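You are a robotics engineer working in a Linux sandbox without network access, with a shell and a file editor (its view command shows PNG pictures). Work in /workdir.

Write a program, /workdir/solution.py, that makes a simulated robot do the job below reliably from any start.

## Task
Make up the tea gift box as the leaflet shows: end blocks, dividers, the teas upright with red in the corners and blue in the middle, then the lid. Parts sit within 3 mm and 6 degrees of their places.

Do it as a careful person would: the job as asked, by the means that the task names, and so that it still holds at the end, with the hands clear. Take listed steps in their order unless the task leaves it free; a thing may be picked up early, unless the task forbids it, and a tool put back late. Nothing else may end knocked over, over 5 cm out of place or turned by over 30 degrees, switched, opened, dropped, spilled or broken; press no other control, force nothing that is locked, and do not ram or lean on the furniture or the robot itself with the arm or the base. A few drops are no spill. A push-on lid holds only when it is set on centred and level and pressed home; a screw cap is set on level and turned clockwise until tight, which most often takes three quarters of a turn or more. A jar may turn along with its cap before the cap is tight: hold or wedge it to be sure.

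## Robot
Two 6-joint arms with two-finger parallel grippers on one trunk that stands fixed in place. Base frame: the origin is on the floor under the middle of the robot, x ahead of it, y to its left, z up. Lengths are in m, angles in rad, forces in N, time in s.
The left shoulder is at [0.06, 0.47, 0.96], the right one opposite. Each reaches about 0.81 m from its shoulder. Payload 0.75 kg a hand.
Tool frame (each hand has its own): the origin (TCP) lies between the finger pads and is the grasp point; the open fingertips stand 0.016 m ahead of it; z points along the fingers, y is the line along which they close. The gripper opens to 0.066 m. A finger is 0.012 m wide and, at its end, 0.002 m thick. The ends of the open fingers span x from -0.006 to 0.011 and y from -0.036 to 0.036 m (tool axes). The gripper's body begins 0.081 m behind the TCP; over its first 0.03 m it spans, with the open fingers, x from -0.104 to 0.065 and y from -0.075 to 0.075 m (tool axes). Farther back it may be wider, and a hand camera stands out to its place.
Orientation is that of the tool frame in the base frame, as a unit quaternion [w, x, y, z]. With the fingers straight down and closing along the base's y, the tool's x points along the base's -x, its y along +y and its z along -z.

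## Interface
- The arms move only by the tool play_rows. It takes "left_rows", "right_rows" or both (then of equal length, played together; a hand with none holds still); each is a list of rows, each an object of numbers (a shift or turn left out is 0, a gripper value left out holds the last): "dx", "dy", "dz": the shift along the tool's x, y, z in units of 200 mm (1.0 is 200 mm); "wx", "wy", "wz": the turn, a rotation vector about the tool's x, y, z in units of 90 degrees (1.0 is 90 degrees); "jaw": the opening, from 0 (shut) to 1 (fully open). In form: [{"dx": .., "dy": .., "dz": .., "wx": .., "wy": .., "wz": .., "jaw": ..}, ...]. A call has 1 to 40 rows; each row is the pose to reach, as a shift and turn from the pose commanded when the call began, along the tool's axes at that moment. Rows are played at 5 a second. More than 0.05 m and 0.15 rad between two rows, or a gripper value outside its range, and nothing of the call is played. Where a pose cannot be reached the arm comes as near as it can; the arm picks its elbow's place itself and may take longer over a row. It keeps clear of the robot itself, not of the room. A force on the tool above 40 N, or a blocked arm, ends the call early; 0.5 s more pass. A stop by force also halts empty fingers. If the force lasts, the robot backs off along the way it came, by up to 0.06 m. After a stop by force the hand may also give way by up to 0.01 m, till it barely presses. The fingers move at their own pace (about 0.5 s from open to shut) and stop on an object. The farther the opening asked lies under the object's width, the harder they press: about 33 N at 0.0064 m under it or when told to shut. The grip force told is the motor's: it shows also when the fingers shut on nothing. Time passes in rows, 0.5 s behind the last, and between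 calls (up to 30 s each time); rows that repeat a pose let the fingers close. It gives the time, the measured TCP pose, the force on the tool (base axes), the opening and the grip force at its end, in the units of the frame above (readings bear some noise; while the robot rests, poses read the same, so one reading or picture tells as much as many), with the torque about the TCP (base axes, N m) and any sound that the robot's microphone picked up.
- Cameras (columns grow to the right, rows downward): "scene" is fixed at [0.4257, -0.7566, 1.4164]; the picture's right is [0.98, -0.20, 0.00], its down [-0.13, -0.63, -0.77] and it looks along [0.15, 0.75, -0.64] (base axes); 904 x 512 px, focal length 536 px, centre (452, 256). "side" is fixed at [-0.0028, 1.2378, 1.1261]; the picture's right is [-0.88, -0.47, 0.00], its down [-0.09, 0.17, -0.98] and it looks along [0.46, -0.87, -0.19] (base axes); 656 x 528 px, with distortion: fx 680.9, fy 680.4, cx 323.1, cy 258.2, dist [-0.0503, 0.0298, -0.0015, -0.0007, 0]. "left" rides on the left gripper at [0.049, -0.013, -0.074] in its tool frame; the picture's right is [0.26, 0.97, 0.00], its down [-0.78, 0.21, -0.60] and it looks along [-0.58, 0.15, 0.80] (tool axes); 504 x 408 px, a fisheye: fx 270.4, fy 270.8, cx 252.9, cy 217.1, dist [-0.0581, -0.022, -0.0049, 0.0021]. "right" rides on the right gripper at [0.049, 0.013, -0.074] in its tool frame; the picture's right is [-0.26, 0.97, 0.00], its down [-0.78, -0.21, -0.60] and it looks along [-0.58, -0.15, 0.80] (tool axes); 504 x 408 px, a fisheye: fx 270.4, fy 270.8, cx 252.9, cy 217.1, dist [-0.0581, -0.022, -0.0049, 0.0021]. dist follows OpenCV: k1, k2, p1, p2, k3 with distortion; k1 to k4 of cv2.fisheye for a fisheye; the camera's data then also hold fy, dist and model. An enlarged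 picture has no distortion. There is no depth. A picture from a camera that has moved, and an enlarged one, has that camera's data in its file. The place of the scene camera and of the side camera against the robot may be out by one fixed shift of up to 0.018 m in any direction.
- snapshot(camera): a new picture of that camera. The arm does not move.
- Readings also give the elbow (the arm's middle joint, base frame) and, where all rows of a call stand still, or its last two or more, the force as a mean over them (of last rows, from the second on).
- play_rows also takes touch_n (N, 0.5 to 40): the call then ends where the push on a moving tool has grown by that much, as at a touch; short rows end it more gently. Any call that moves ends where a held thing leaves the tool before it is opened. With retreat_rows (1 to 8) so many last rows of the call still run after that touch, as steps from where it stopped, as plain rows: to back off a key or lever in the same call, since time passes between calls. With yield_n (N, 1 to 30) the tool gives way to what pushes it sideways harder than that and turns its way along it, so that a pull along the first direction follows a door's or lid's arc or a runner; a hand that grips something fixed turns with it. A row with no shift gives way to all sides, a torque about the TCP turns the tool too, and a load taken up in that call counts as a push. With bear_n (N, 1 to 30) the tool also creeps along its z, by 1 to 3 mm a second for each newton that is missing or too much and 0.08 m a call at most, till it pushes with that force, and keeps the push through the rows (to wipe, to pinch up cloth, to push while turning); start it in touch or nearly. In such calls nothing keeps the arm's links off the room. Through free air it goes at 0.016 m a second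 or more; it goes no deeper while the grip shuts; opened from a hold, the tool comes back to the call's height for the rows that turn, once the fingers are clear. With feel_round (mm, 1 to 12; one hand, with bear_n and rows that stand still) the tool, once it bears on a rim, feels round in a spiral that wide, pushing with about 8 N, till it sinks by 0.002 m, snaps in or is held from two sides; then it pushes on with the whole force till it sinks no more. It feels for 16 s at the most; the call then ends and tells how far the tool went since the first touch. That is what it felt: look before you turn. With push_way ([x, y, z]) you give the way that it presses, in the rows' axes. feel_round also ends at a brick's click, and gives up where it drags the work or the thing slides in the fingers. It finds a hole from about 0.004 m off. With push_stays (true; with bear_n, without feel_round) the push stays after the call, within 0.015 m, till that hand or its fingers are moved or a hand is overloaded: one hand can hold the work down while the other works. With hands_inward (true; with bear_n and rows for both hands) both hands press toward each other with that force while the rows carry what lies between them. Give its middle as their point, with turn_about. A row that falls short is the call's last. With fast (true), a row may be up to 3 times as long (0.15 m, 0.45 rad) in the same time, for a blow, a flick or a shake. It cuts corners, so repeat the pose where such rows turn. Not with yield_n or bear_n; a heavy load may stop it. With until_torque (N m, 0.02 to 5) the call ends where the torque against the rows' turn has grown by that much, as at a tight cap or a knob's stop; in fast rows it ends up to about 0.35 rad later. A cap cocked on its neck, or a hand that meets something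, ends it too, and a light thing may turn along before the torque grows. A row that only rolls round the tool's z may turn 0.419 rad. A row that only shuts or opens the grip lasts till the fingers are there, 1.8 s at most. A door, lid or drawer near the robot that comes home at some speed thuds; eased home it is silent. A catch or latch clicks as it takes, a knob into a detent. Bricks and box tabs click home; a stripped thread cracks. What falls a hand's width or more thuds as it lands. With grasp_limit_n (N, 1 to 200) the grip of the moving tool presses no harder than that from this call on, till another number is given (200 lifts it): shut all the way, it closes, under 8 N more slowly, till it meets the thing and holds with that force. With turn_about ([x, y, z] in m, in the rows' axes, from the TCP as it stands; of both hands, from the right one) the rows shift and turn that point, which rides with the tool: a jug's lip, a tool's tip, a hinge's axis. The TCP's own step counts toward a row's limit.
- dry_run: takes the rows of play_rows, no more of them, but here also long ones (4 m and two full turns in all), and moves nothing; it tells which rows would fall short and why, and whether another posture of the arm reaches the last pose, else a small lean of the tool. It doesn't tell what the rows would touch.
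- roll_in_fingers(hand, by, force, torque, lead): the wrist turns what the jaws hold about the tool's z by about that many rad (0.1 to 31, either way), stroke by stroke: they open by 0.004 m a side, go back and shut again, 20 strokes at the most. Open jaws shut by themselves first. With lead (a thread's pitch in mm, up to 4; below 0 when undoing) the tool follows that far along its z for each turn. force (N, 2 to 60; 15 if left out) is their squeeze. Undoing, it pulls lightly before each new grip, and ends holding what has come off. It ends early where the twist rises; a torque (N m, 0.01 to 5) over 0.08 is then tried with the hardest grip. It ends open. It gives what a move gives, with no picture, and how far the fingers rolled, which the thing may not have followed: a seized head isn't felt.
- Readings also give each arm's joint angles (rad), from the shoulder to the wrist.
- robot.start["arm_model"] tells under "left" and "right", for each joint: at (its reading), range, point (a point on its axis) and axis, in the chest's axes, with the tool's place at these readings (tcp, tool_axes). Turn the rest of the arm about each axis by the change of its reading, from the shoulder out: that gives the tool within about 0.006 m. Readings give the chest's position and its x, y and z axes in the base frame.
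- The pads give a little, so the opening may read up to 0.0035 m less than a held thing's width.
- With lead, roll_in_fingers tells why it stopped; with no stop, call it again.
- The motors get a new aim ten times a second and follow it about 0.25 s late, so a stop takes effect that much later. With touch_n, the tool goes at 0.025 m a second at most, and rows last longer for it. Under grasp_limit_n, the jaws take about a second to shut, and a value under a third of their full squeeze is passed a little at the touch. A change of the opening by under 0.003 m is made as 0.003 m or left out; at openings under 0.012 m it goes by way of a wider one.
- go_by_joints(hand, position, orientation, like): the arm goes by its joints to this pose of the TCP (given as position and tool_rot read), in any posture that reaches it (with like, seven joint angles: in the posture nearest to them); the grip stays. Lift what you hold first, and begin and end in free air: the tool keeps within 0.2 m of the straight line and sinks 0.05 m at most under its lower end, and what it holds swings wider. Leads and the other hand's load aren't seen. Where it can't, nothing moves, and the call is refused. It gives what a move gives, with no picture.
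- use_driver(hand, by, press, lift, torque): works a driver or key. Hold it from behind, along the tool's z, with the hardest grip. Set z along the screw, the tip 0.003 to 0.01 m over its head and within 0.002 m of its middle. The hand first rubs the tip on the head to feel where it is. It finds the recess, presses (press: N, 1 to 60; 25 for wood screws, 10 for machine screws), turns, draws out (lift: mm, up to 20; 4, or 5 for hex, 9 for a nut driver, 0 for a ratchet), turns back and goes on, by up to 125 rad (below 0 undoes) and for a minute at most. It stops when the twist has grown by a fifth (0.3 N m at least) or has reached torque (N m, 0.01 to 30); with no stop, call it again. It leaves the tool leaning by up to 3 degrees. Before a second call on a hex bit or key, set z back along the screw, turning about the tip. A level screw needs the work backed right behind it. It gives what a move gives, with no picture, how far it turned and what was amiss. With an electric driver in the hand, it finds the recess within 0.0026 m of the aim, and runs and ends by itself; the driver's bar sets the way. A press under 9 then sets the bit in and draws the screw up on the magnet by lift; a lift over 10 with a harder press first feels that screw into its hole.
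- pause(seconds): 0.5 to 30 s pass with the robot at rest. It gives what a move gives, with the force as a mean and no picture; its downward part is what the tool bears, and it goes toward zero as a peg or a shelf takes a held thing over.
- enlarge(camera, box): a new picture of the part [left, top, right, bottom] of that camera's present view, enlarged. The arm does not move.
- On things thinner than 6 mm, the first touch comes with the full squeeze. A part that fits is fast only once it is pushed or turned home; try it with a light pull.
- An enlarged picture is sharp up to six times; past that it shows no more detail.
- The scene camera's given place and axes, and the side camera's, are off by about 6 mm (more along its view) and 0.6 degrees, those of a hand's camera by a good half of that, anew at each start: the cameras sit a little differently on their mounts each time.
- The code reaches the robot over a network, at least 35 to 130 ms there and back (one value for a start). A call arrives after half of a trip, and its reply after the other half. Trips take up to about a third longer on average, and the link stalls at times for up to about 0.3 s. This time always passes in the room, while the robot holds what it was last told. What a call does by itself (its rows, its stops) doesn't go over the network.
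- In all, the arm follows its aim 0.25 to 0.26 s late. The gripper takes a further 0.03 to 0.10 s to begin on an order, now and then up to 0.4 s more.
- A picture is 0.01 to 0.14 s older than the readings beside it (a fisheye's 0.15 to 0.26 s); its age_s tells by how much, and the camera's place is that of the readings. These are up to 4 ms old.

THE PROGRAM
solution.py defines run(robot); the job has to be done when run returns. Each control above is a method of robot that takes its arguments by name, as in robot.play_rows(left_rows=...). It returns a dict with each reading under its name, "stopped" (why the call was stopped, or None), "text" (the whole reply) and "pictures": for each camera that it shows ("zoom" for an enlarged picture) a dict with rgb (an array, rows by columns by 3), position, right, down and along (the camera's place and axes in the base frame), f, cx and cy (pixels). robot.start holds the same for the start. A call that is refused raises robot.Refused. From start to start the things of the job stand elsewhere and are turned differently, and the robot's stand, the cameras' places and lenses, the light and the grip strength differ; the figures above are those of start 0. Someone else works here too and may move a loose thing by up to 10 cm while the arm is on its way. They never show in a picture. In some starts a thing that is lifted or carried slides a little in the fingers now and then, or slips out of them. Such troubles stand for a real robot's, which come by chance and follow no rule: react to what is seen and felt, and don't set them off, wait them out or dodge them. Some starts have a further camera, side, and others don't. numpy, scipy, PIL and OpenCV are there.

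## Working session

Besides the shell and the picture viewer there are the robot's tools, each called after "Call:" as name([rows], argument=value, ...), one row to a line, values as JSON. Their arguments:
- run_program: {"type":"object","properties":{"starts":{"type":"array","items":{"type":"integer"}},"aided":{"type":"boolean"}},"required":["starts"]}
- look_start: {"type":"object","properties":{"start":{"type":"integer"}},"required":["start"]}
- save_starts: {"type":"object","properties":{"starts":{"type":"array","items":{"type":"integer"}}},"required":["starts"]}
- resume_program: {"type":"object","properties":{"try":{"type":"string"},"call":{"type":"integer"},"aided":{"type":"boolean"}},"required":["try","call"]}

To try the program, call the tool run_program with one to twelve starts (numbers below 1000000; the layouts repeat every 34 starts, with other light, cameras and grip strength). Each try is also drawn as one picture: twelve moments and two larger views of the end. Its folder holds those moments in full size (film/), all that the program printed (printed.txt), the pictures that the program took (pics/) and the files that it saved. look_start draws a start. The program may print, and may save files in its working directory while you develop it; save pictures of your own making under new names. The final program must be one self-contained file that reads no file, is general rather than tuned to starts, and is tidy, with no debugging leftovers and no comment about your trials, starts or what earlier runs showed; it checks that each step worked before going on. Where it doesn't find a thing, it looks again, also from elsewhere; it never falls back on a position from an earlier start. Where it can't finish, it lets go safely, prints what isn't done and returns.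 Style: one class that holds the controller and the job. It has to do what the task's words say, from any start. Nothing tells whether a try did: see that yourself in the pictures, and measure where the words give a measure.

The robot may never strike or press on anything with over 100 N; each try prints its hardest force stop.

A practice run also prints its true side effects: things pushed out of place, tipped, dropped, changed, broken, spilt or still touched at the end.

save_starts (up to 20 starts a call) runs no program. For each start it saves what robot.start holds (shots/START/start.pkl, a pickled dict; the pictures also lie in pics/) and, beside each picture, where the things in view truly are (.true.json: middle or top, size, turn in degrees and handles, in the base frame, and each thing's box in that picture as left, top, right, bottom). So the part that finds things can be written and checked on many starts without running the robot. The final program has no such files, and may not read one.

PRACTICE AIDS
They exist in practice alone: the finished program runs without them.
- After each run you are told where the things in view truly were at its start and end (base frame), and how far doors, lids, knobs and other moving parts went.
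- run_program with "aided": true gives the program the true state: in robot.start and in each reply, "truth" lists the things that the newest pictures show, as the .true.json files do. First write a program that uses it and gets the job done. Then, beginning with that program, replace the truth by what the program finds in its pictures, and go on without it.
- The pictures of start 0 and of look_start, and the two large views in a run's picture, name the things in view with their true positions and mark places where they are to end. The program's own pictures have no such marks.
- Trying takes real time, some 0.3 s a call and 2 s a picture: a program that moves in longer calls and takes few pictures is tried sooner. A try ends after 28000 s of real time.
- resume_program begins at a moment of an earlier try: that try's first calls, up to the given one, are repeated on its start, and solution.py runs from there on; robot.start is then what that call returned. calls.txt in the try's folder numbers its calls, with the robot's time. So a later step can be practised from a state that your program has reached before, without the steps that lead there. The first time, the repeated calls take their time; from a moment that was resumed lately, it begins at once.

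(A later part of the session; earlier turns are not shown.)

View /workdir/v/a.png

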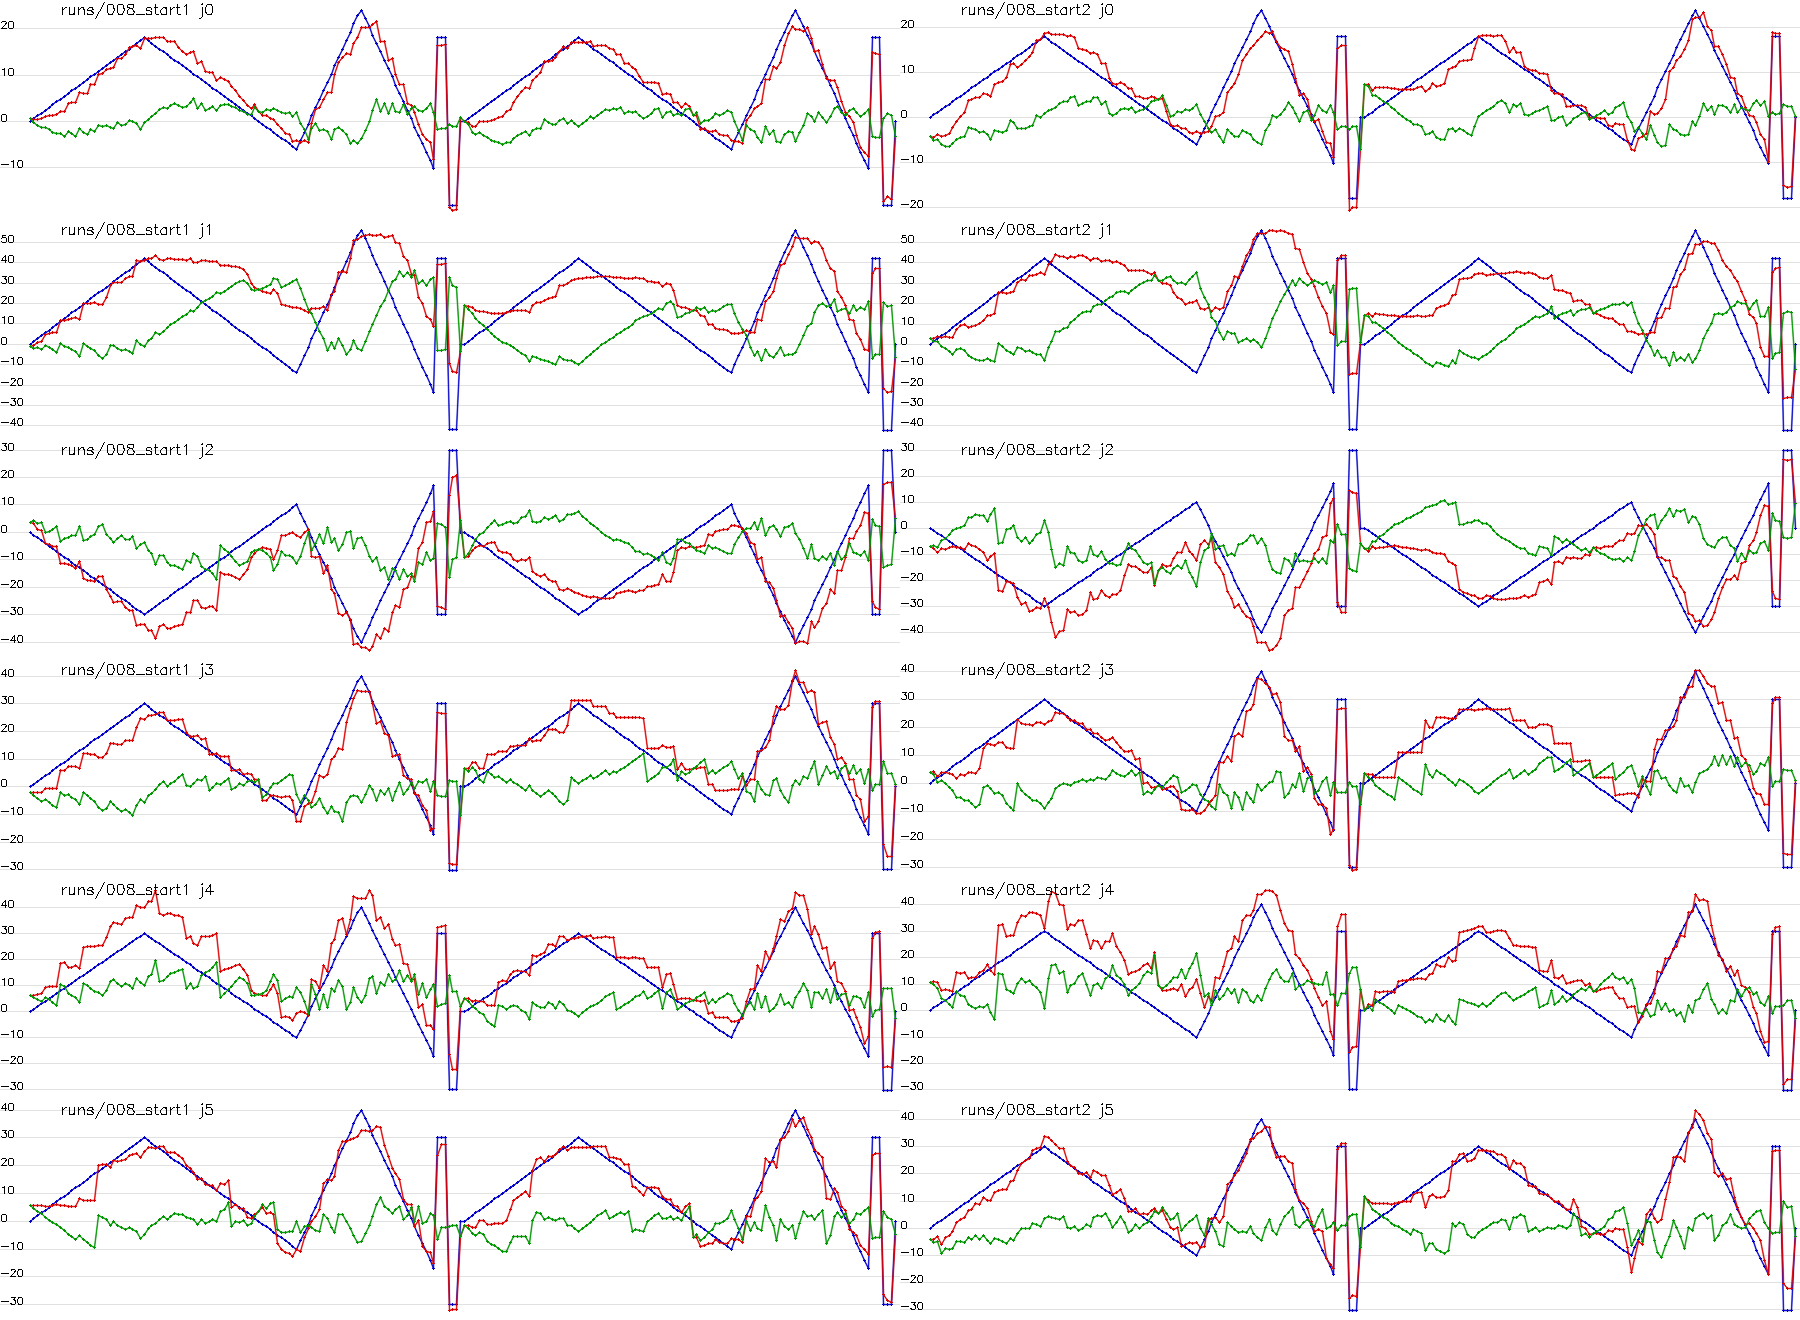

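```bash
cd /workdir; ls; ls src runs; wc -l src/*; cat src/kin0.py
```

```text
mont.py
pics
plot.py
runs
shots
solution.py
src
start0
t_cam.py
t_cam2.py
t_dq.py
t_fing.py
t_fing2.py
t_fing3.py
t_fr.py
t_info.py
t_k.py
t_lay.py
t_lay2.py
t_mont.py
t_ov.py
v
runs:
003_start0
004_start0
005_start0
005_start13
005_start3
006_start4
007_start4
008_start1
008_start2

src:
10_geom.py
20_shapes.py
30_vision.py
kin0.py
   91 src/10_geom.py
  116 src/20_shapes.py
  163 src/30_vision.py
   64 src/kin0.py
  434 total
import numpy as np, time, pickle, math
from scipy.spatial.transform import Rotation as Rot

def rv(v): return Rot.from_rotvec(v).as_matrix()
def logr(R): return Rot.from_matrix(R).as_rotvec()
def pose(R=None,p=(0,0,0)):
    T=np.eye(4)
    if R is not None: T[:3,:3]=R
    T[:3,3]=p
    return T
def inv(T): return pose(T[:3,:3].T,-T[:3,:3].T@T[:3,3])
def quat(q): return Rot.from_quat([q[1],q[2],q[3],q[0]]).as_matrix()
def Rx(a): c,s=math.cos(a),math.sin(a); return np.array([[1,0,0],[0,c,-s],[0,s,c]])
def Ry(a): c,s=math.cos(a),math.sin(a); return np.array([[c,0,s],[0,1,0],[-s,0,c]])
def Rz(a): c,s=math.cos(a),math.sin(a); return np.array([[c,-s,0],[s,c,0],[0,0,1]])
UP=math.hypot(.3,.06); BEND=math.atan2(.06,.3); FORE=.3; HAND=.1997
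IDX=[0,1,3,4,5,6]
def sgn(h): return 1 if h=='right' else -1
def shoulder(h): return np.array([.06,-.47*sgn(h),.96])
def fk(h,q):
    s=sgn(h); R=Rz(s*q[0])
    p=shoulder(h)+R@Ry(q[1]+BEND)@[0,0,UP]
    R=R@Ry(q[1]+q[2]); p=p+R[:,2]*FORE
    R=R@Rz(s*q[3])@Ry(q[4])@Rz(s*q[5])
    return pose(R,p+R[:,2]*HAND)
def ik(h,T):
    s=sgn(h); w=T[:3,3]-T[:3,2]*HAND-shoulder(h)
    a=math.atan2(w[1],w[0]); r=math.hypot(w[0],w[1]); d=math.hypot(r,w[2])
    c=(d*d-UP*UP-FORE*FORE)/(2*UP*FORE)
    if abs(c)>1: return None
    e=math.acos(c)
    u=math.atan2(r,w[2])-math.atan2(FORE*math.sin(e),UP+FORE*c)
    q1=u-BEND; q2=e+BEND
    M=(Rz(a)@Ry(q1+q2)).T@T[:3,:3]
    q4=math.acos(np.clip(M[2,2],-1,1)); q3=math.atan2(M[1,2],M[0,2]); q5=math.atan2(M[2,1],-M[2,0])
    return np.array([s*a,q1,q2,s*q3,q4,s*q5])
def tool(p,yaw,tilt=0.):
    return pose(Rz(yaw)@Ry(math.pi-tilt),p)
def row(T0,T,jaw=None):
    D=inv(T0)@T; w=logr(D[:3,:3])/(math.pi/2); d=D[:3,3]/.2
    r=dict(dx=float(d[0]),dy=float(d[1]),dz=float(d[2]),wx=float(w[0]),wy=float(w[1]),wz=float(w[2]))
    if jaw is not None: r['jaw']=float(jaw)
    return r
def lerp(A,B,t):
    return pose(A[:3,:3]@rv(t*logr(A[:3,:3].T@B[:3,:3])),A[:3,3]+t*(B[:3,3]-A[:3,3]))
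class X:
    def __init__(s,robot):
        s.robot=robot; s.r=robot.start; s.log=[]
        s.cmd={h:s.T(h) for h in('left','right')}
    def T(s,h): return pose(quat(s.r[h+'_tool_rot']),s.r[h+'_position'])
    def q(s,h): return np.array(s.r[h+'_joint angles'])[IDX]
    def call(s,name,tag=None,**k):
        t=time.time(); r=getattr(s.robot,name)(**k); dt=time.time()-t
        if 'left_position' in r: s.r=r
        e={a:b for a,b in r.items() if a!='pictures'}
        e.update(name=name,tag=tag,args=k,dt=dt,cmd={h:c.copy() for h,c in s.cmd.items()},pics=list(r.get('pictures',{})))
        if name in('snapshot','enlarge'): e['pictures']={c:dict(p) for c,p in r['pictures'].items()}
        s.log.append(e); return r
    def go(s,h,T,step=.03,ang=.12,jaw=None,hold=0,tag=None,**k):
        A=s.cmd[h]; n=max(1,int(np.ceil(max(np.linalg.norm(T[:3,3]-A[:3,3])/step,np.linalg.norm(logr(A[:3,:3].T@T[:3,:3]))/ang))))
        rows=[row(A,lerp(A,T,(i+1)/n),jaw) for i in range(n)]; rows+=[rows[-1]]*hold
        s.cmd[h]=T.copy()
        return s.call('play_rows',tag=tag,**{h+'_rows':rows},**k)
    def save(s): pickle.dump(s.log,open('log.pkl','wb'))
```

```bash
cd /workdir; cat src/10_geom.py src/20_shapes.py src/30_vision.py
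```

```text
import math
from types import SimpleNamespace as Bag

import cv2
import numpy as np
from scipy.spatial import ConvexHull
from scipy.spatial.transform import Rotation

MM = 1e-3
DEG = math.pi / 180


# ---------------------------------------------------------------- poses (4 x 4 matrices)

def pose(rotation=None, position=(0, 0, 0)):
    T = np.eye(4)
    if rotation is not None:
        T[:3, :3] = rotation
    T[:3, 3] = position
    return T


def shift(x=0.0, y=0.0, z=0.0):
    return pose(None, (x, y, z))


def inv(T):
    return pose(T[:3, :3].T, -T[:3, :3].T @ T[:3, 3])


def apply(T, points):
    return np.asarray(points) @ T[:3, :3].T + T[:3, 3]


def rot(vector):
    return cv2.Rodrigues(np.asarray(vector, float))[0]


def rot_y(angle):
    c, s = math.cos(angle), math.sin(angle)
    return np.array([[c, 0, s], [0, 1, 0], [-s, 0, c]])


def rot_z(angle):
    c, s = math.cos(angle), math.sin(angle)
    return np.array([[c, -s, 0], [s, c, 0], [0, 0, 1]])


def rotvec(rotation):
    return Rotation.from_matrix(rotation).as_rotvec()


def twist(v):
    """The pose that shifts by v[:3] and turns by the rotation vector v[3:]."""
    return pose(rot(v[3:]), v[:3])


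def untwist(T):
    return np.r_[T[:3, 3], rotvec(T[:3, :3])]


def adjoint(T):
    """Takes a small twist in T's own frame to the frame in which T is given."""
    A = np.zeros((6, 6))
    A[:3, :3] = A[3:, 3:] = T[:3, :3]
    A[:3, 3:] = np.cross(T[:3, 3], T[:3, :3].T).T
    return A


def flat(x, y, yaw, z):
    return pose(rot_z(yaw), (x, y, z))


def yaw_of(T):
    return math.atan2(T[1, 0] - T[0, 1], T[0, 0] + T[1, 1])


def wrap(angle, period=2 * math.pi):
    return (angle + period / 2) % period - period / 2


def between(A, B, t):
    turn = rot(t * rotvec(A[:3, :3].T @ B[:3, :3]))
    return pose(A[:3, :3] @ turn, A[:3, 3] + t * (B[:3, 3] - A[:3, 3]))


def gap(A, B):
    """Distance and angle between two poses."""
    return np.linalg.norm(A[:3, 3] - B[:3, 3]), np.linalg.norm(rotvec(A[:3, :3].T @ B[:3, :3]))


# ---------------------------------------------------------------- shapes of the parts
# A shape is a set of convex solids, for occlusion, and of the edges that a camera sees.
# Its origin is in the middle of its foot. Measures are in millimetres until shape() is done.

NONE, GREEN, RED, YELLOW, BLUE, DARK, WHITE, WOOD, HAND = range(9)


def extrude(outline, axis, low, high):
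    """Corners and edges of a flat outline drawn out along an axis."""
    a, b = (np.insert(np.array(outline, float), axis, level, axis=1) for level in (low, high))
    edges = np.concatenate([np.stack([a, np.roll(a, 1, 0)], 1), np.stack([b, np.roll(b, 1, 0)], 1),
                            np.stack([a, b], 1)])
    return np.vstack([a, b]), edges


def rectangle(x, y):
    return [(-x, -y), (x, -y), (x, y), (-x, y)]


def circle(radius, count=24):
    angles = np.arange(count) * 2 * math.pi / count
    return radius * np.c_[np.cos(angles), np.sin(angles)]


def cuboid(xs, ys, zs):
    return np.array([(x, y, z) for x in xs for y in ys for z in zs], float)


def shape(solids, edges=(), drums=()):
    """solids: (corners, colour); edges: arrays of end points; drums: (radius, low, high)."""
    planes = []
    for corners, _ in solids:
        faces = ConvexHull(corners * MM).equations
        planes.append(faces[np.unique(np.round(faces, 6) + 0.0, axis=0, return_index=True)[1]])
    corners = np.vstack([c for c, _ in solids]) * MM
    low, high = corners.min(0), corners.max(0)
    return Bag(planes=np.vstack(planes), starts=np.cumsum([0] + [len(p) for p in planes[:-1]]),
               colours=np.array([c for _, c in solids]), low=low, high=high,
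               middle=(low + high) / 2, radius=np.linalg.norm(high - low) / 2,
               edges=np.concatenate(edges) * MM if len(edges) else np.zeros((0, 2, 3)),
               drums=np.array(drums).reshape(-1, 3) * MM)


def box_shape(x=88.5, y=72.5, height=40.0, wall=3.0, floor=3.0):
    solids = [(cuboid((-x + wall, x - wall), (-y + wall, y - wall), (0, floor)), WHITE)]
    for s in (-1, 1):
        solids += [(cuboid((-x, x), (s * y, s * (y - wall)), (0, height)), GREEN),
                   (cuboid((s * x, s * (x - wall)), (-y, y), (0, height)), GREEN)]
    return shape(solids, [extrude(rectangle(x, y), 2, 0, height)[1],
                          extrude(rectangle(x - wall, y - wall), 2, floor, height)[1]])


def block_shape(x=8.0, y=68.5, height=56.0, at=23.5, groove=2.0, depth=5.0):
    """The grooves are in the face at +x."""
    outline = [(-x, y), (-x, -y), (x, -y)]
    for c in (-at, at):
        outline += [(x, c - groove), (x - depth, c - groove), (x - depth, c + groove), (x, c + groove)]
    solids = [(cuboid((-x, x - depth), (-y, y), (0, height)), DARK)]
    solids += [(cuboid((x - depth, x), ys, (0, height)), DARK)
               for ys in ((-y, -at - groove), (groove - at, at - groove), (at + groove, y))]
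    return shape(solids, [extrude(outline + [(x, y)], 2, 0, height)[1]])


def divider_shape(x, slots_up, colour, y=1.5, height=36.0, at=23.5, slot=2.0, bevel=2.0):
    """It runs along x; two slots reach half way in from the top or from the bottom."""
    def place(points):
        return [(a, b if slots_up else height - b) for a, b in points]

    half, solids = height / 2, []
    outline = [(x - bevel, height), (x, height - bevel), (x, bevel), (x - bevel, 0),
               (bevel - x, 0), (-x, bevel), (-x, height - bevel), (bevel - x, height)]
    solids.append(place([(x, half), (x, bevel), (x - bevel, 0), (bevel - x, 0), (-x, bevel), (-x, half)]))
    for c in (-at, at):
        outline += [(c - slot - bevel, height), (c - slot, height - bevel), (c - slot, half),
                    (c + slot, half), (c + slot, height - bevel), (c + slot + bevel, height)]
    for a, b in ((-x, -at - slot), (slot - at, at - slot), (at + slot, x)):
        solids.append(place([(a, half), (a, height - bevel), (a + bevel, height),
                             (b - bevel, height), (b, height - bevel), (b, half)]))
    return shape([(extrude(s, 1, -y, y)[0], colour) for s in solids], [extrude(place(outline), 1, -y, y)[1]])


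def carton_shape(colour, half=20.5, height=52.5):
    corners, edges = extrude(rectangle(half, half), 2, 0, height)
    return shape([(corners, colour)], [edges])


def tube_shape(radius=20.5, height=52.5):
    return shape([(extrude(circle(radius), 2, 0, height)[0], YELLOW)], drums=[(radius, 0, height)])


def lid_shape(x=93.0, y=77.0, height=36.0, knob=10.0, neck=8.0, top=24.0):
    corners, edges = extrude(rectangle(x, y), 2, 0, height)
    return shape([(corners, GREEN), (extrude(circle(knob, 16), 2, height + neck, height + top)[0], WOOD),
                  (extrude(circle(knob * 0.7, 8), 2, height, height + neck)[0], WOOD)],
                 [edges], [(knob, height + neck, height + top)])


def rack_shape(x=84.0, y=64.0, height=22.0):
    corners, edges = extrude(rectangle(x, y), 2, 0, height)
    return shape([(corners, WOOD)], [edges])


def finger_shape(side, near=(5.1, 0.194), far=(-5.1, -0.357), inner=0.098, outer=(1.25, 0.452)):
    """The finger on the tool's +y or -y side; the origin is on the inner edge of its tip."""
    def level(h, x0, x1, y1):
        return [(x, side * y, -h) for x in (x0, x1) for y in (inner * h, y1)]

    def wedge(h):
        return level(h, far[0] + far[1] * h, near[0] + near[1] * h, outer[0] + outer[1] * h)

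    tip, knee = np.array(wedge(0)), np.array(wedge(46))
    edges = np.array([(tip[i], knee[i]) for i in range(4)] + [(tip[0], tip[2]), (tip[2], tip[3])])
    root = np.array(wedge(54) + level(66, -28, 26, 31) + level(76, -28, 27, 31) + level(97, -20, 20, 31))
    return shape([(np.vstack([tip, wedge(54)]), HAND), (root, HAND)], [edges])


# ---------------------------------------------------------------- seeing shapes in a picture

def colour_maps(rgb):
    """How much each pixel looks like each colour of the parts, from 0 to 1."""
    r, g, b = cv2.split(cv2.GaussianBlur(rgb.astype(np.float32), (0, 0), 0.8))

    def ramp(value, low, high):
        return np.clip((value - low) / (high - low), 0, 1)

    total = r + g + b + 40
    warm = (r - b) / (r + b + 30)
    yellowish = (g - b) / (g + b + 30)
    reddish = (r - g) / (r + g + 30)
    maps = np.zeros((HAND + 1,) + r.shape, np.float32)
    maps[GREEN] = ramp(-reddish, 0.04, 0.12) * ramp(yellowish, -0.04, 0.0)
    maps[RED] = ramp((r - 2 * g + b) / total, 0.05, 0.15) * ramp(reddish, 0.06, 0.14)
    maps[YELLOW] = ramp(yellowish, 0.24, 0.38) * ramp(reddish, 0.25, 0.17)
    maps[BLUE] = ramp(-yellowish, 0.04, 0.12) * ramp(-warm, 0.1, 0.2)
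    maps[DARK] = (ramp(total, 380, 260) * ramp(warm, 0.13, 0.05) * (1 - maps[GREEN]) * (1 - maps[BLUE]))
    maps[WHITE] = ramp(total, 330, 500) * ramp(warm, 0.13, 0.06) * (1 - maps[GREEN]) * (1 - maps[BLUE])
    maps[WOOD] = ramp(warm, 0.16, 0.28) * ramp(reddish, 0.03, 0.08) * (1 - maps[RED])
    return maps


def view_of(picture):
    axes = np.column_stack([picture['right'], picture['down'], picture['along']])
    u, _, vt = np.linalg.svd(axes)
    return Bag(rgb=picture['rgb'], f=picture['f'], centre=np.array([picture['cx'], picture['cy']]) - 0.5,
               size=np.array(picture['rgb'].shape[1::-1]), given=pose(u @ vt, picture['position']),
               maps=colour_maps(picture['rgb']))


def project(view, points):
    return points[..., :2] / np.maximum(points[..., 2:], 0.005) * view.f + view.centre


def rays(view, pixels):
    return np.concatenate([(pixels - view.centre) / view.f, np.ones_like(pixels[..., :1])], -1)


def inside(view, pixels, margin=0):
    return ((pixels >= margin) & (pixels <= view.size - 1 - margin)).all(-1)


def lookup(image, pixels):
    """The image's values at pixels (an array of any shape by 2), interpolated."""
    count = pixels.size // 2
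    grid = np.zeros((-(-max(count, 1) // 1024) * 1024, 2), np.float32)
    grid[:count] = pixels.reshape(-1, 2)
    values = cv2.remap(image, grid.reshape(-1, 1024, 2), None, cv2.INTER_LINEAR)
    return values.reshape(len(grid), -1)[:count].reshape(pixels.shape[:-1] + image.shape[2:])


def cast(items, directions):
    """What rays from the camera meet first: depth, item and colour. items: (shape, pose in the camera)."""
    depth = np.full(len(directions), np.inf)
    owner, colour = np.full(len(directions), -1), np.full(len(directions), NONE)
    units = directions / np.linalg.norm(directions, axis=1, keepdims=True)
    for index, (form, T) in enumerate(items):
        middle = apply(T, form.middle)
        outside = middle @ middle - form.radius ** 2
        near = np.flatnonzero(units @ middle > math.sqrt(outside)) if outside > 0 else np.arange(len(units))
        if not len(near):
            continue
        normals = form.planes[:, :3] @ T[:3, :3].T
        along = (normals @ directions[near].T).astype(np.float32)
        along[along == 0] = 1e-9
        reach = (normals @ T[:3, 3] - form.planes[:, 3]).astype(np.float32)[:, None] / along
        enter = np.maximum.reduceat(np.where(along < 0, reach, 0), form.starts)
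        leave = np.minimum.reduceat(np.where(along > 0, reach, np.inf), form.starts)
        enter[enter >= leave] = np.inf
        first = enter.min(0)
        wins = first < depth[near]
        hit = near[wins]
        depth[hit], owner[hit], colour[hit] = first[wins], index, form.colours[enter.argmin(0)[wins]]
    return depth, owner, colour


def edge_points(form, T, f, spacing):
    """Points along a shape's edges, their tangents and their edges' numbers, in its own frame."""
    eye, edges = inv(T)[:3, 3], [form.edges]
    for radius, low, high in form.drums:
        distance = math.hypot(eye[0], eye[1])
        if distance > radius:
            for angle in math.atan2(eye[1], eye[0]) + np.array([-1, 1]) * math.acos(radius / distance):
                edges.append([[(radius * math.cos(angle), radius * math.sin(angle), z) for z in (low, high)]])
    edges = np.concatenate(edges)
    spans = edges[:, 1] - edges[:, 0]
    lengths = np.linalg.norm(spans, axis=1)
    step = spacing * max(np.linalg.norm(eye - form.middle), 0.06) / f
    counts = np.round(lengths / step).astype(int)
    number = np.repeat(np.arange(len(edges)), counts)
    fraction = (np.arange(len(number)) - np.repeat(np.cumsum(counts) - counts, counts) + 0.5) / counts[number]
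    points = [edges[number, 0] + spans[number] * fraction[:, None]]
    tangents, numbers = [spans[number] / lengths[number, None]], [number]
    for k, (radius, low, high) in enumerate(form.drums):
        ring = circle(1.0, max(16, int(2 * math.pi * radius / step)))
        for j, z in enumerate((low, high)):
            points.append(np.c_[ring * radius, np.full(len(ring), z)])
            tangents.append(np.c_[-ring[:, 1], ring[:, 0], np.zeros(len(ring))])
            numbers.append(len(edges) + 12 * k + 6 * j + np.arange(len(ring)) * 6 // len(ring))
    return np.vstack(points), np.vstack(tangents), np.concatenate(numbers)


def visible_edges(view, items, tracked, spacing=6, margin=0):
    """The points of the tracked items' edges that the camera should see, and the colours beside them."""
    found = [edge_points(*items[i], view.f, spacing) for i in tracked]
    owner = np.concatenate([np.full(len(p), i) for i, (p, _, _) in zip(tracked, found)])
    local, _, edge = (np.concatenate(column) for column in zip(*found))
    points = np.vstack([apply(items[i][1], p) for i, (p, _, _) in zip(tracked, found)])
    tangents = np.vstack([t @ items[i][1][:3, :3].T for i, (_, t, _) in zip(tracked, found)])
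    pixels = project(view, points)
    along = project(view, points + tangents * 1e-4) - pixels
    length = np.linalg.norm(along, axis=1)
    keep = np.flatnonzero((points[:, 2] > 0.02) & inside(view, pixels, 4 - margin)
                          & (length * points[:, 2] > 0.25e-4 * view.f))
    keep = keep[cast(items, rays(view, pixels[keep]))[0] > points[keep, 2] - 0.4 * MM]
    normal = along[keep, ::-1] * (1, -1) / length[keep, None]
    sides = [cast(items, rays(view, pixels[keep] + s * normal)) for s in (-2, 2)]
    return Bag(owner=owner[keep], local=local[keep], edge=edge[keep] + 1000 * owner[keep], point=points[keep],
               pixel=pixels[keep], normal=normal, colours=np.column_stack([s[2] for s in sides]),
               owners=np.column_stack([s[1] for s in sides]))


def subset(samples, keep):
    return Bag(**{name: column[keep] for name, column in vars(samples).items()})


def pixel_rates(view, points):
    """How pixels move with a small twist of points that are given in the camera's frame: n x 2 x 6."""
    x, y, w = points[:, 0] / points[:, 2], points[:, 1] / points[:, 2], 1 / points[:, 2]
    zero = np.zeros_like(x)
    return view.f * np.stack([np.column_stack([w, zero, -x * w, -x * y, 1 + x * x, -y]),
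                              np.column_stack([zero, w, -y * w, -1 - y * y, x * y, x])], 1)


def edge_candidates(view, samples, reach):
    """For each sample the likeliest edges across it: their offsets in pixels and their merits."""
    offsets = np.arange(-reach - 3, reach + 4)
    line = samples.pixel[:, None] + offsets[None, :, None] * samples.normal[:, None]
    aside = (samples.normal[:, ::-1] * (1.5, -1.5))[:, None]
    if not hasattr(view, 'levels'):
        view.levels = cv2.GaussianBlur(np.sqrt(view.rgb.astype(np.float32) + 10), (0, 0), 0.6)
    profile = sum(lookup(view.levels, line + k * aside) for k in (-1, 0, 1)) / 3
    step = profile[:, 2:] - profile[:, :-2]
    grey = step.mean(2)
    strength = np.sqrt(grey ** 2 + 2 * ((step - grey[..., None]) ** 2).sum(2))
    left, peak, right = strength[:, 1:-3], strength[:, 2:-2], strength[:, 3:-1]
    exact = offsets[3:-3] + 0.5 * (left - right) / np.minimum(left - 2 * peak + right, -1e-6)
    merit = peak ** 2 / (peak ** 2 + 0.5 ** 2) * ((peak > left) & (peak >= right) & (peak > 0.14))
    merit *= inside(view, line[:, 3:-3], 3)
    likeness = np.zeros(line.shape[:2], np.float32)
    for colour in np.unique(samples.colours):
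        sign = (samples.colours[:, 1] == colour).astype(int) - (samples.colours[:, 0] == colour)
        rows = np.flatnonzero(sign)
        likeness[rows] += sign[rows, None] * lookup(view.maps[DARK if colour == HAND else colour], line[rows])
    agrees = likeness[:, 5:-1] - likeness[:, 1:-5]
    merit *= np.clip(0.4 + 0.8 * agrees, 0.05, 1)
    best = np.argsort(-merit, axis=1)[:, :5]
    merit = np.take_along_axis(merit, best, 1)
    return np.where(merit > 0, np.take_along_axis(exact, best, 1), 0), merit
```

```bash
cd /workdir; cat t_cam.py t_cam2.py t_fing3.py; cat mont.py
```

```text
import pickle,sys,time
for f in('10_geom','20_shapes','30_vision'): exec(open(f'src/{f}.py').read())
from mont import mont
np.set_printoptions(precision=2,suppress=True,linewidth=200)
SH={'tea gift box':box_shape(),'grooved end block':block_shape(),'long divider':divider_shape(74,True,WHITE),'cross divider':divider_shape(68.5,False,WOOD),'tea tube':tube_shape(),'red':carton_shape(RED),'blue':carton_shape(BLUE)}
FING={s:finger_shape(s) for s in(-1,1)}
def world(truth):
    W=[]
    for i,t in enumerate(truth):
        n=t['name']
        if n=='little tea carton': n='blue' if i==11 else 'red'
        W.append((SH[n],flat(*t['centre'][:2],t['yaw']*DEG,t['foot_top_z'][0])))
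    return W
def draw(view,S,col=(255,0,255),im=None,sc=1):
    im=cv2.resize(view.rgb[:,:,::-1],None,fx=sc,fy=sc,interpolation=cv2.INTER_CUBIC) if im is None else im
    for p in S.pixel: cv2.circle(im,(int(((p[0]+.5)*sc-.5)*16),int(((p[1]+.5)*sc-.5)*16)),14,col,-1,cv2.LINE_AA,4)
    return im
def quat(q): return Rotation.from_quat([q[1],q[2],q[3],q[0]]).as_matrix()
def frames(run):
    log=pickle.load(open(run+'/log.pkl','rb')); out=[]; last=None
    for e in log:
        if e['name']=='play_rows': last=e
        if e['name']=='enlarge':
            h=e['args']['camera']; v=view_of(e['pictures']['zoom']); v.hand=h; v.tag=e['tag']; v.last=last
            if h in('left','right'):
                v.tool=pose(quat(last[h+'_tool_rot']),last[h+'_position']); v.open=last[h+'_opening']
            out.append(v)
    return log[0]['truth'],out
def fingers(TC,opening): return [(FING[s],inv(TC)@shift(.004,s*opening/2,.016)) for s in(-1,1)]
def refine(view,build,n,prior,tracked,sigmas=(6,4,2.5,1.5,1,.7),x=None,keepf=None):
    """build(x)-> items"""
    x=np.zeros(n) if x is None else x.copy()
    for k,sig in enumerate(sigmas):
        items=build(x); S=visible_edges(view,items,tracked)
        S=subset(S,keepf(S) if keepf else (S.colours!=HAND).all(1))
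        if len(S.owner)<10: return x,S,0,np.eye(n)
        D=np.zeros((len(items),6,n))
        for j in range(n):
            e=np.zeros(n); e[j]=1e-5; it=build(x+e)
            for i in tracked: D[i,:,j]=untwist(it[i][1]@inv(items[i][1]))/1e-5
        J=np.einsum('nk,nkj->nj',np.einsum('na,nak->nk',S.normal,pixel_rates(view,S.point)),D[S.owner])
        off,mer=edge_candidates(view,S,int(3*sig+2)); d=np.zeros(n)
        for it in range(5):
            r=off-(J@d)[:,None]; w=mer*np.exp(-.5*(r/sig)**2); tot=w.sum(1); w/=(tot+.05)[:,None]
            W=w.sum(1); y=(w*off).sum(1)
            H=J.T@(J*W[:,None])/sig**2+prior
            d=np.linalg.solve(H,J.T@y/sig**2-prior@x)
        x=x+d
    return x,S,tot.sum(),H
def coarse(view,build,n,sd,tracked,mask,rng,N=2500):
    items=build(np.zeros(n)); S=visible_edges([view][0],[it for it in items if it[0].colours[0]!=HAND],tracked,spacing=9,margin=40)
    idx,col,sg=[],[],[]
    for side in(0,1):
        c=S.colours[:,side]; k=np.flatnonzero((c!=S.colours[:,1-side])&(c!=NONE)&(c!=HAND)); idx+=list(k); col+=list(c[k]); sg+=[2*side-1]*len(k)
    idx,col,sg=map(np.array,(idx,col,sg))
    if len(idx)<20: return np.zeros(n)
    if len(idx)>400: k=rng.choice(len(idx),400,replace=False); idx,col,sg=idx[k],col[k],sg[k]
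    D=np.zeros((len(items),6,n))
    for j in range(n):
        e=np.zeros(n); e[j]=1e-5; it=build(e)
        for i in tracked: D[i,:,j]=untwist(it[i][1]@inv(items[i][1]))/1e-5
    P=S.point[idx]; Dp=D[S.owner[idx]]; JP=Dp[:,:3]+np.cross(Dp[:,3:].transpose(0,2,1),P[:,None]).transpose(0,2,1)
    nr=S.normal[idx]*sg[:,None]
    X=rng.normal(size=(N,n))*sd
    for blur,spread in((16,.4),(11,.25),(8,.15),(5,.1),(3.5,.06),(2.5,.03)):
        U=project(view,P+np.einsum('pan,kn->kpa',JP,X)); sc=np.zeros(len(X))
        for c in np.unique(col):
            B=cv2.GaussianBlur(view.maps[c]*mask,(0,0),blur)/(cv2.GaussianBlur(mask,(0,0),blur)+.02)
            G=np.dstack([cv2.Sobel(B,-1,1,0)*mask,cv2.Sobel(B,-1,0,1)*mask])*(blur*2.5/8)
            k=col==c; sc+=(lookup(G,U[:,k])*nr[k]).sum((1,2))*(.4 if c in(WHITE,WOOD) else 1)
        sc=sc/len(idx)*100-.5*((X/sd)**2).sum(1)*.3
        o=np.argsort(-sc); best=X[o[0]]; E=X[o[:60]]
        X=np.vstack([E,E[rng.integers(0,60,N//2)]+rng.normal(size=(N//2,n))*sd*spread*.5+(E[rng.integers(0,60,N//2)]-E[rng.integers(0,60,N//2)])*.5])
    return best
def mount(v):
    TC=inv(v.tool)@v.given
    build=lambda x: fingers(TC@twist(x),v.open)
    best=None
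    for dx in(-4,0,4):
      for dy in(-4,0,4):
        x,S,sc,H=refine(v,build,6,np.diag(1/np.array([.005]*3+[.006]*3)**2),[0,1],sigmas=(10,6,3,1.5,1),x=np.array([dx,dy,0,0,0,0])*MM,keepf=lambda S:S.colours[:,0]!=S.colours[:,1])
        if best is None or sc>best[2]: best=(x,S,sc)
    return TC@twist(best[0]),best
if __name__=='__main__':
    ims=[]
    for run in sys.argv[1:]:
        truth,F=frames(run)
        for h in('left','right'):
            for v in [v for v in F if v.hand==h][4:6]:
                TC,b=mount(v); print(h,TC[:3,3]*1e3,(inv(v.tool)@v.given)[:3,3]*1e3,b[0][3:]/DEG,b[2],len(b[1].owner)); ims.append(draw(v,b[1])[200:])
    mont(ims,'v/a.png',4,1)
exec(open('t_cam.py').read().split("if __name__")[0])
run=sys.argv[1]; truth,F=frames(run); W=world(truth); rng=np.random.default_rng(0); out=[]; ims=[]
for h in('left','right'):
    G=[v for v in F if v.hand==h]
    m=Bag(**vars(G[0])); m.rgb=np.median([g.rgb for g in G],0).astype(np.uint8); m.maps=colour_maps(m.rgb)
    TG=np.mean([inv(g.tool)@g.given for g in G],0); m.tool=m.given@inv(TG); TC,_=mount(m)
    fg=fingers(TC,.066); uu=np.dstack(np.meshgrid(np.arange(0,504,2),np.arange(0,504,2))).reshape(-1,2).astype(float)
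    mask=cv2.erode(cv2.resize((cast(fg,rays(m,uu))[1]<0).reshape(252,252).astype(np.float32),(504,504)),np.ones((7,7)))
    for v in G:
        t0=time.time(); read=v.given@inv(TG); piv=shift(0,0,-.08)
        def build(x):
            C=inv(read@piv@twist(x)@inv(piv)@TC); return [(s,C@T) for s,T in W]+fg
        tr=[i for i,(s,T) in enumerate(build(np.zeros(6))[:len(W)]) if T[2,3]>.02 and np.linalg.norm(T[:3,3])<.45]
        if not tr: continue
        sd=np.array([.008]*3+[3.5*DEG]*3); best=None
        for k in range(2):
            x=coarse(v,build,6,sd,tr,mask,rng)
            r=refine(v,build,6,np.diag(1/sd**2),tr,x=x,sigmas=(4,3,2,1.3,1))
            if best is None or r[2]>best[2]: best=r
        x,S,sc,H=best; true=read@piv@twist(x)@inv(piv); q=sc/max(1,len(S.owner))
        out.append(dict(h=h,read=read,true=true,q=q,H=H,n=len(S.owner),TC=TC,TG=TG,last=v.last))
        print(h,len(out)-1,'q=%.2f n=%d'%(q,len(S.owner)),untwist(inv(read)@true)/[MM,MM,MM,DEG,DEG,DEG],'sd',np.sqrt(np.diag(np.linalg.inv(H)))/[MM,MM,MM,DEG,DEG,DEG],'%.1f'%(time.time()-t0))
        im=draw(v,S); cv2.putText(im,'%d %.2f'%(len(out)-1,q),(5,20),0,.7,(0,0,255),2); ims.append(im)
pickle.dump(out,open(run+'/true.pkl','wb'))
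mont(ims[:8]+ims[26:30],'v/a.png',4,1)
exec(open('t_cam.py').read().split("if __name__")[0])
groups=[]
for run in('runs/005_start0','runs/005_start3','runs/005_start13'):
    truth,F=frames(run)
    for h in('left','right'):
        G=[v for v in F if v.hand==h]; v=G[0]
        v.rgb=np.median([g.rgb for g in G],0).astype(np.uint8); v.maps=colour_maps(v.rgb); v.TC=np.mean([inv(g.tool)@g.given for g in G],0)
        groups.append([v])
truth,F=frames('runs/007_start4'); G=[v for v in F if v.hand=='left'][2:8]
for v in G: v.TC=inv(v.tool)@v.given
groups.append(G)
p0=np.array([5,.21,-5,-.3,.115,1.2,.45,0]); p=p0.copy(); X=[np.r_[mount(g[0])[1][0][:3],0,0,0] for g in groups]
def fing(p,v,x):
    return [(finger_shape(s,(p[0],p[1]),(-p[0],p[3]),p[4],(p[5],p[6])),inv(v.TC@twist(x))@shift(.002,s*(v.open+p[7]*MM)/2,.016)) for s in(-1,1)]
for sig in(8,6,4,3,2,1.5,1,1,.7,.7):
    n=8+6*len(groups); H=np.zeros((n,n)); g_=np.zeros(n); tot=0
    H[:8,:8]=np.diag(1/np.array([1,.1,1,.1,.01,1,.1,1])**2); g_[:8]=-H[:8,:8]@(p-p0)
    for gi,G in enumerate(groups):
        sl=slice(8+6*gi,14+6*gi); Pr=np.diag(1/np.array([.01]*3+[.0005]*3)**2); H[sl,sl]+=Pr; g_[sl]-=Pr@X[gi]
        for v in G:
            it=fing(p,v,X[gi]); S=visible_edges(v,it,[0,1]); S=subset(S,S.colours[:,0]!=S.colours[:,1])
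            J=np.zeros((len(S.owner),n))
            E=np.array([it[o][0].edges[e%1000] for o,e in zip(S.owner,S.edge)]); fr=np.linalg.norm(S.local-E[:,0],axis=1)/np.linalg.norm(E[:,1]-E[:,0],axis=1)
            def px(it):
                E=np.array([apply(it[o][1],it[o][0].edges[e%1000]) for o,e in zip(S.owner,S.edge)]); return (project(v,E[:,0]+(E[:,1]-E[:,0])*fr[:,None])*S.normal).sum(1)
            b=px(it)
            for j in range(8): e=np.zeros(8); e[j]=1e-3; J[:,j]=(px(fing(p+e,v,X[gi]))-b)/1e-3
            for j in range(6): e=np.zeros(6); e[j]=1e-5; J[:,8+6*gi+j]=(px(fing(p,v,X[gi]+e))-b)/1e-5
            off,mer=edge_candidates(v,S,int(3*sig+2)); w=mer*np.exp(-.5*(off/sig)**2); tot+=w.sum(); w/=(w.sum(1)+.05)[:,None]
            H+=J.T@(J*w.sum(1)[:,None])/sig**2; g_+=J.T@(w*off).sum(1)/sig**2; v.S=S
    d=np.linalg.solve(H,g_); p+=d[:8]; X=[x+d[8+6*i:14+6*i] for i,x in enumerate(X)]
    print(sig,np.round(p,3).tolist(),tot)
for G,x in zip(groups,X): print((G[0].TC@twist(x))[:3,3]*1e3,G[0].TC[:3,3]*1e3,x[3:]/DEG)
mont([draw(G[0],G[0].S)[200:] for G in groups]+[draw(groups[-1][-1],groups[-1][-1].S)[200:]],'v/a.png',4,1)
import sys,cv2,numpy as np
def mont(ims,out,cols=2,scale=1.0):
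    ims=[cv2.imread(i) if isinstance(i,str) else i for i in ims]
    if scale!=1: ims=[cv2.resize(i,None,fx=scale,fy=scale,interpolation=cv2.INTER_CUBIC if scale>1 else cv2.INTER_AREA) for i in ims]
    H=max(i.shape[0] for i in ims);W=max(i.shape[1] for i in ims)
    rows=(len(ims)+cols-1)//cols
    o=np.zeros((rows*H,cols*W,3),np.uint8)
    for k,i in enumerate(ims): o[k//cols*H:k//cols*H+i.shape[0],k%cols*W:k%cols*W+i.shape[1]]=i
    cv2.imwrite(out,o)
if __name__=='__main__':
    mont(sys.argv[4:],sys.argv[1],int(sys.argv[2]),float(sys.argv[3]))
```

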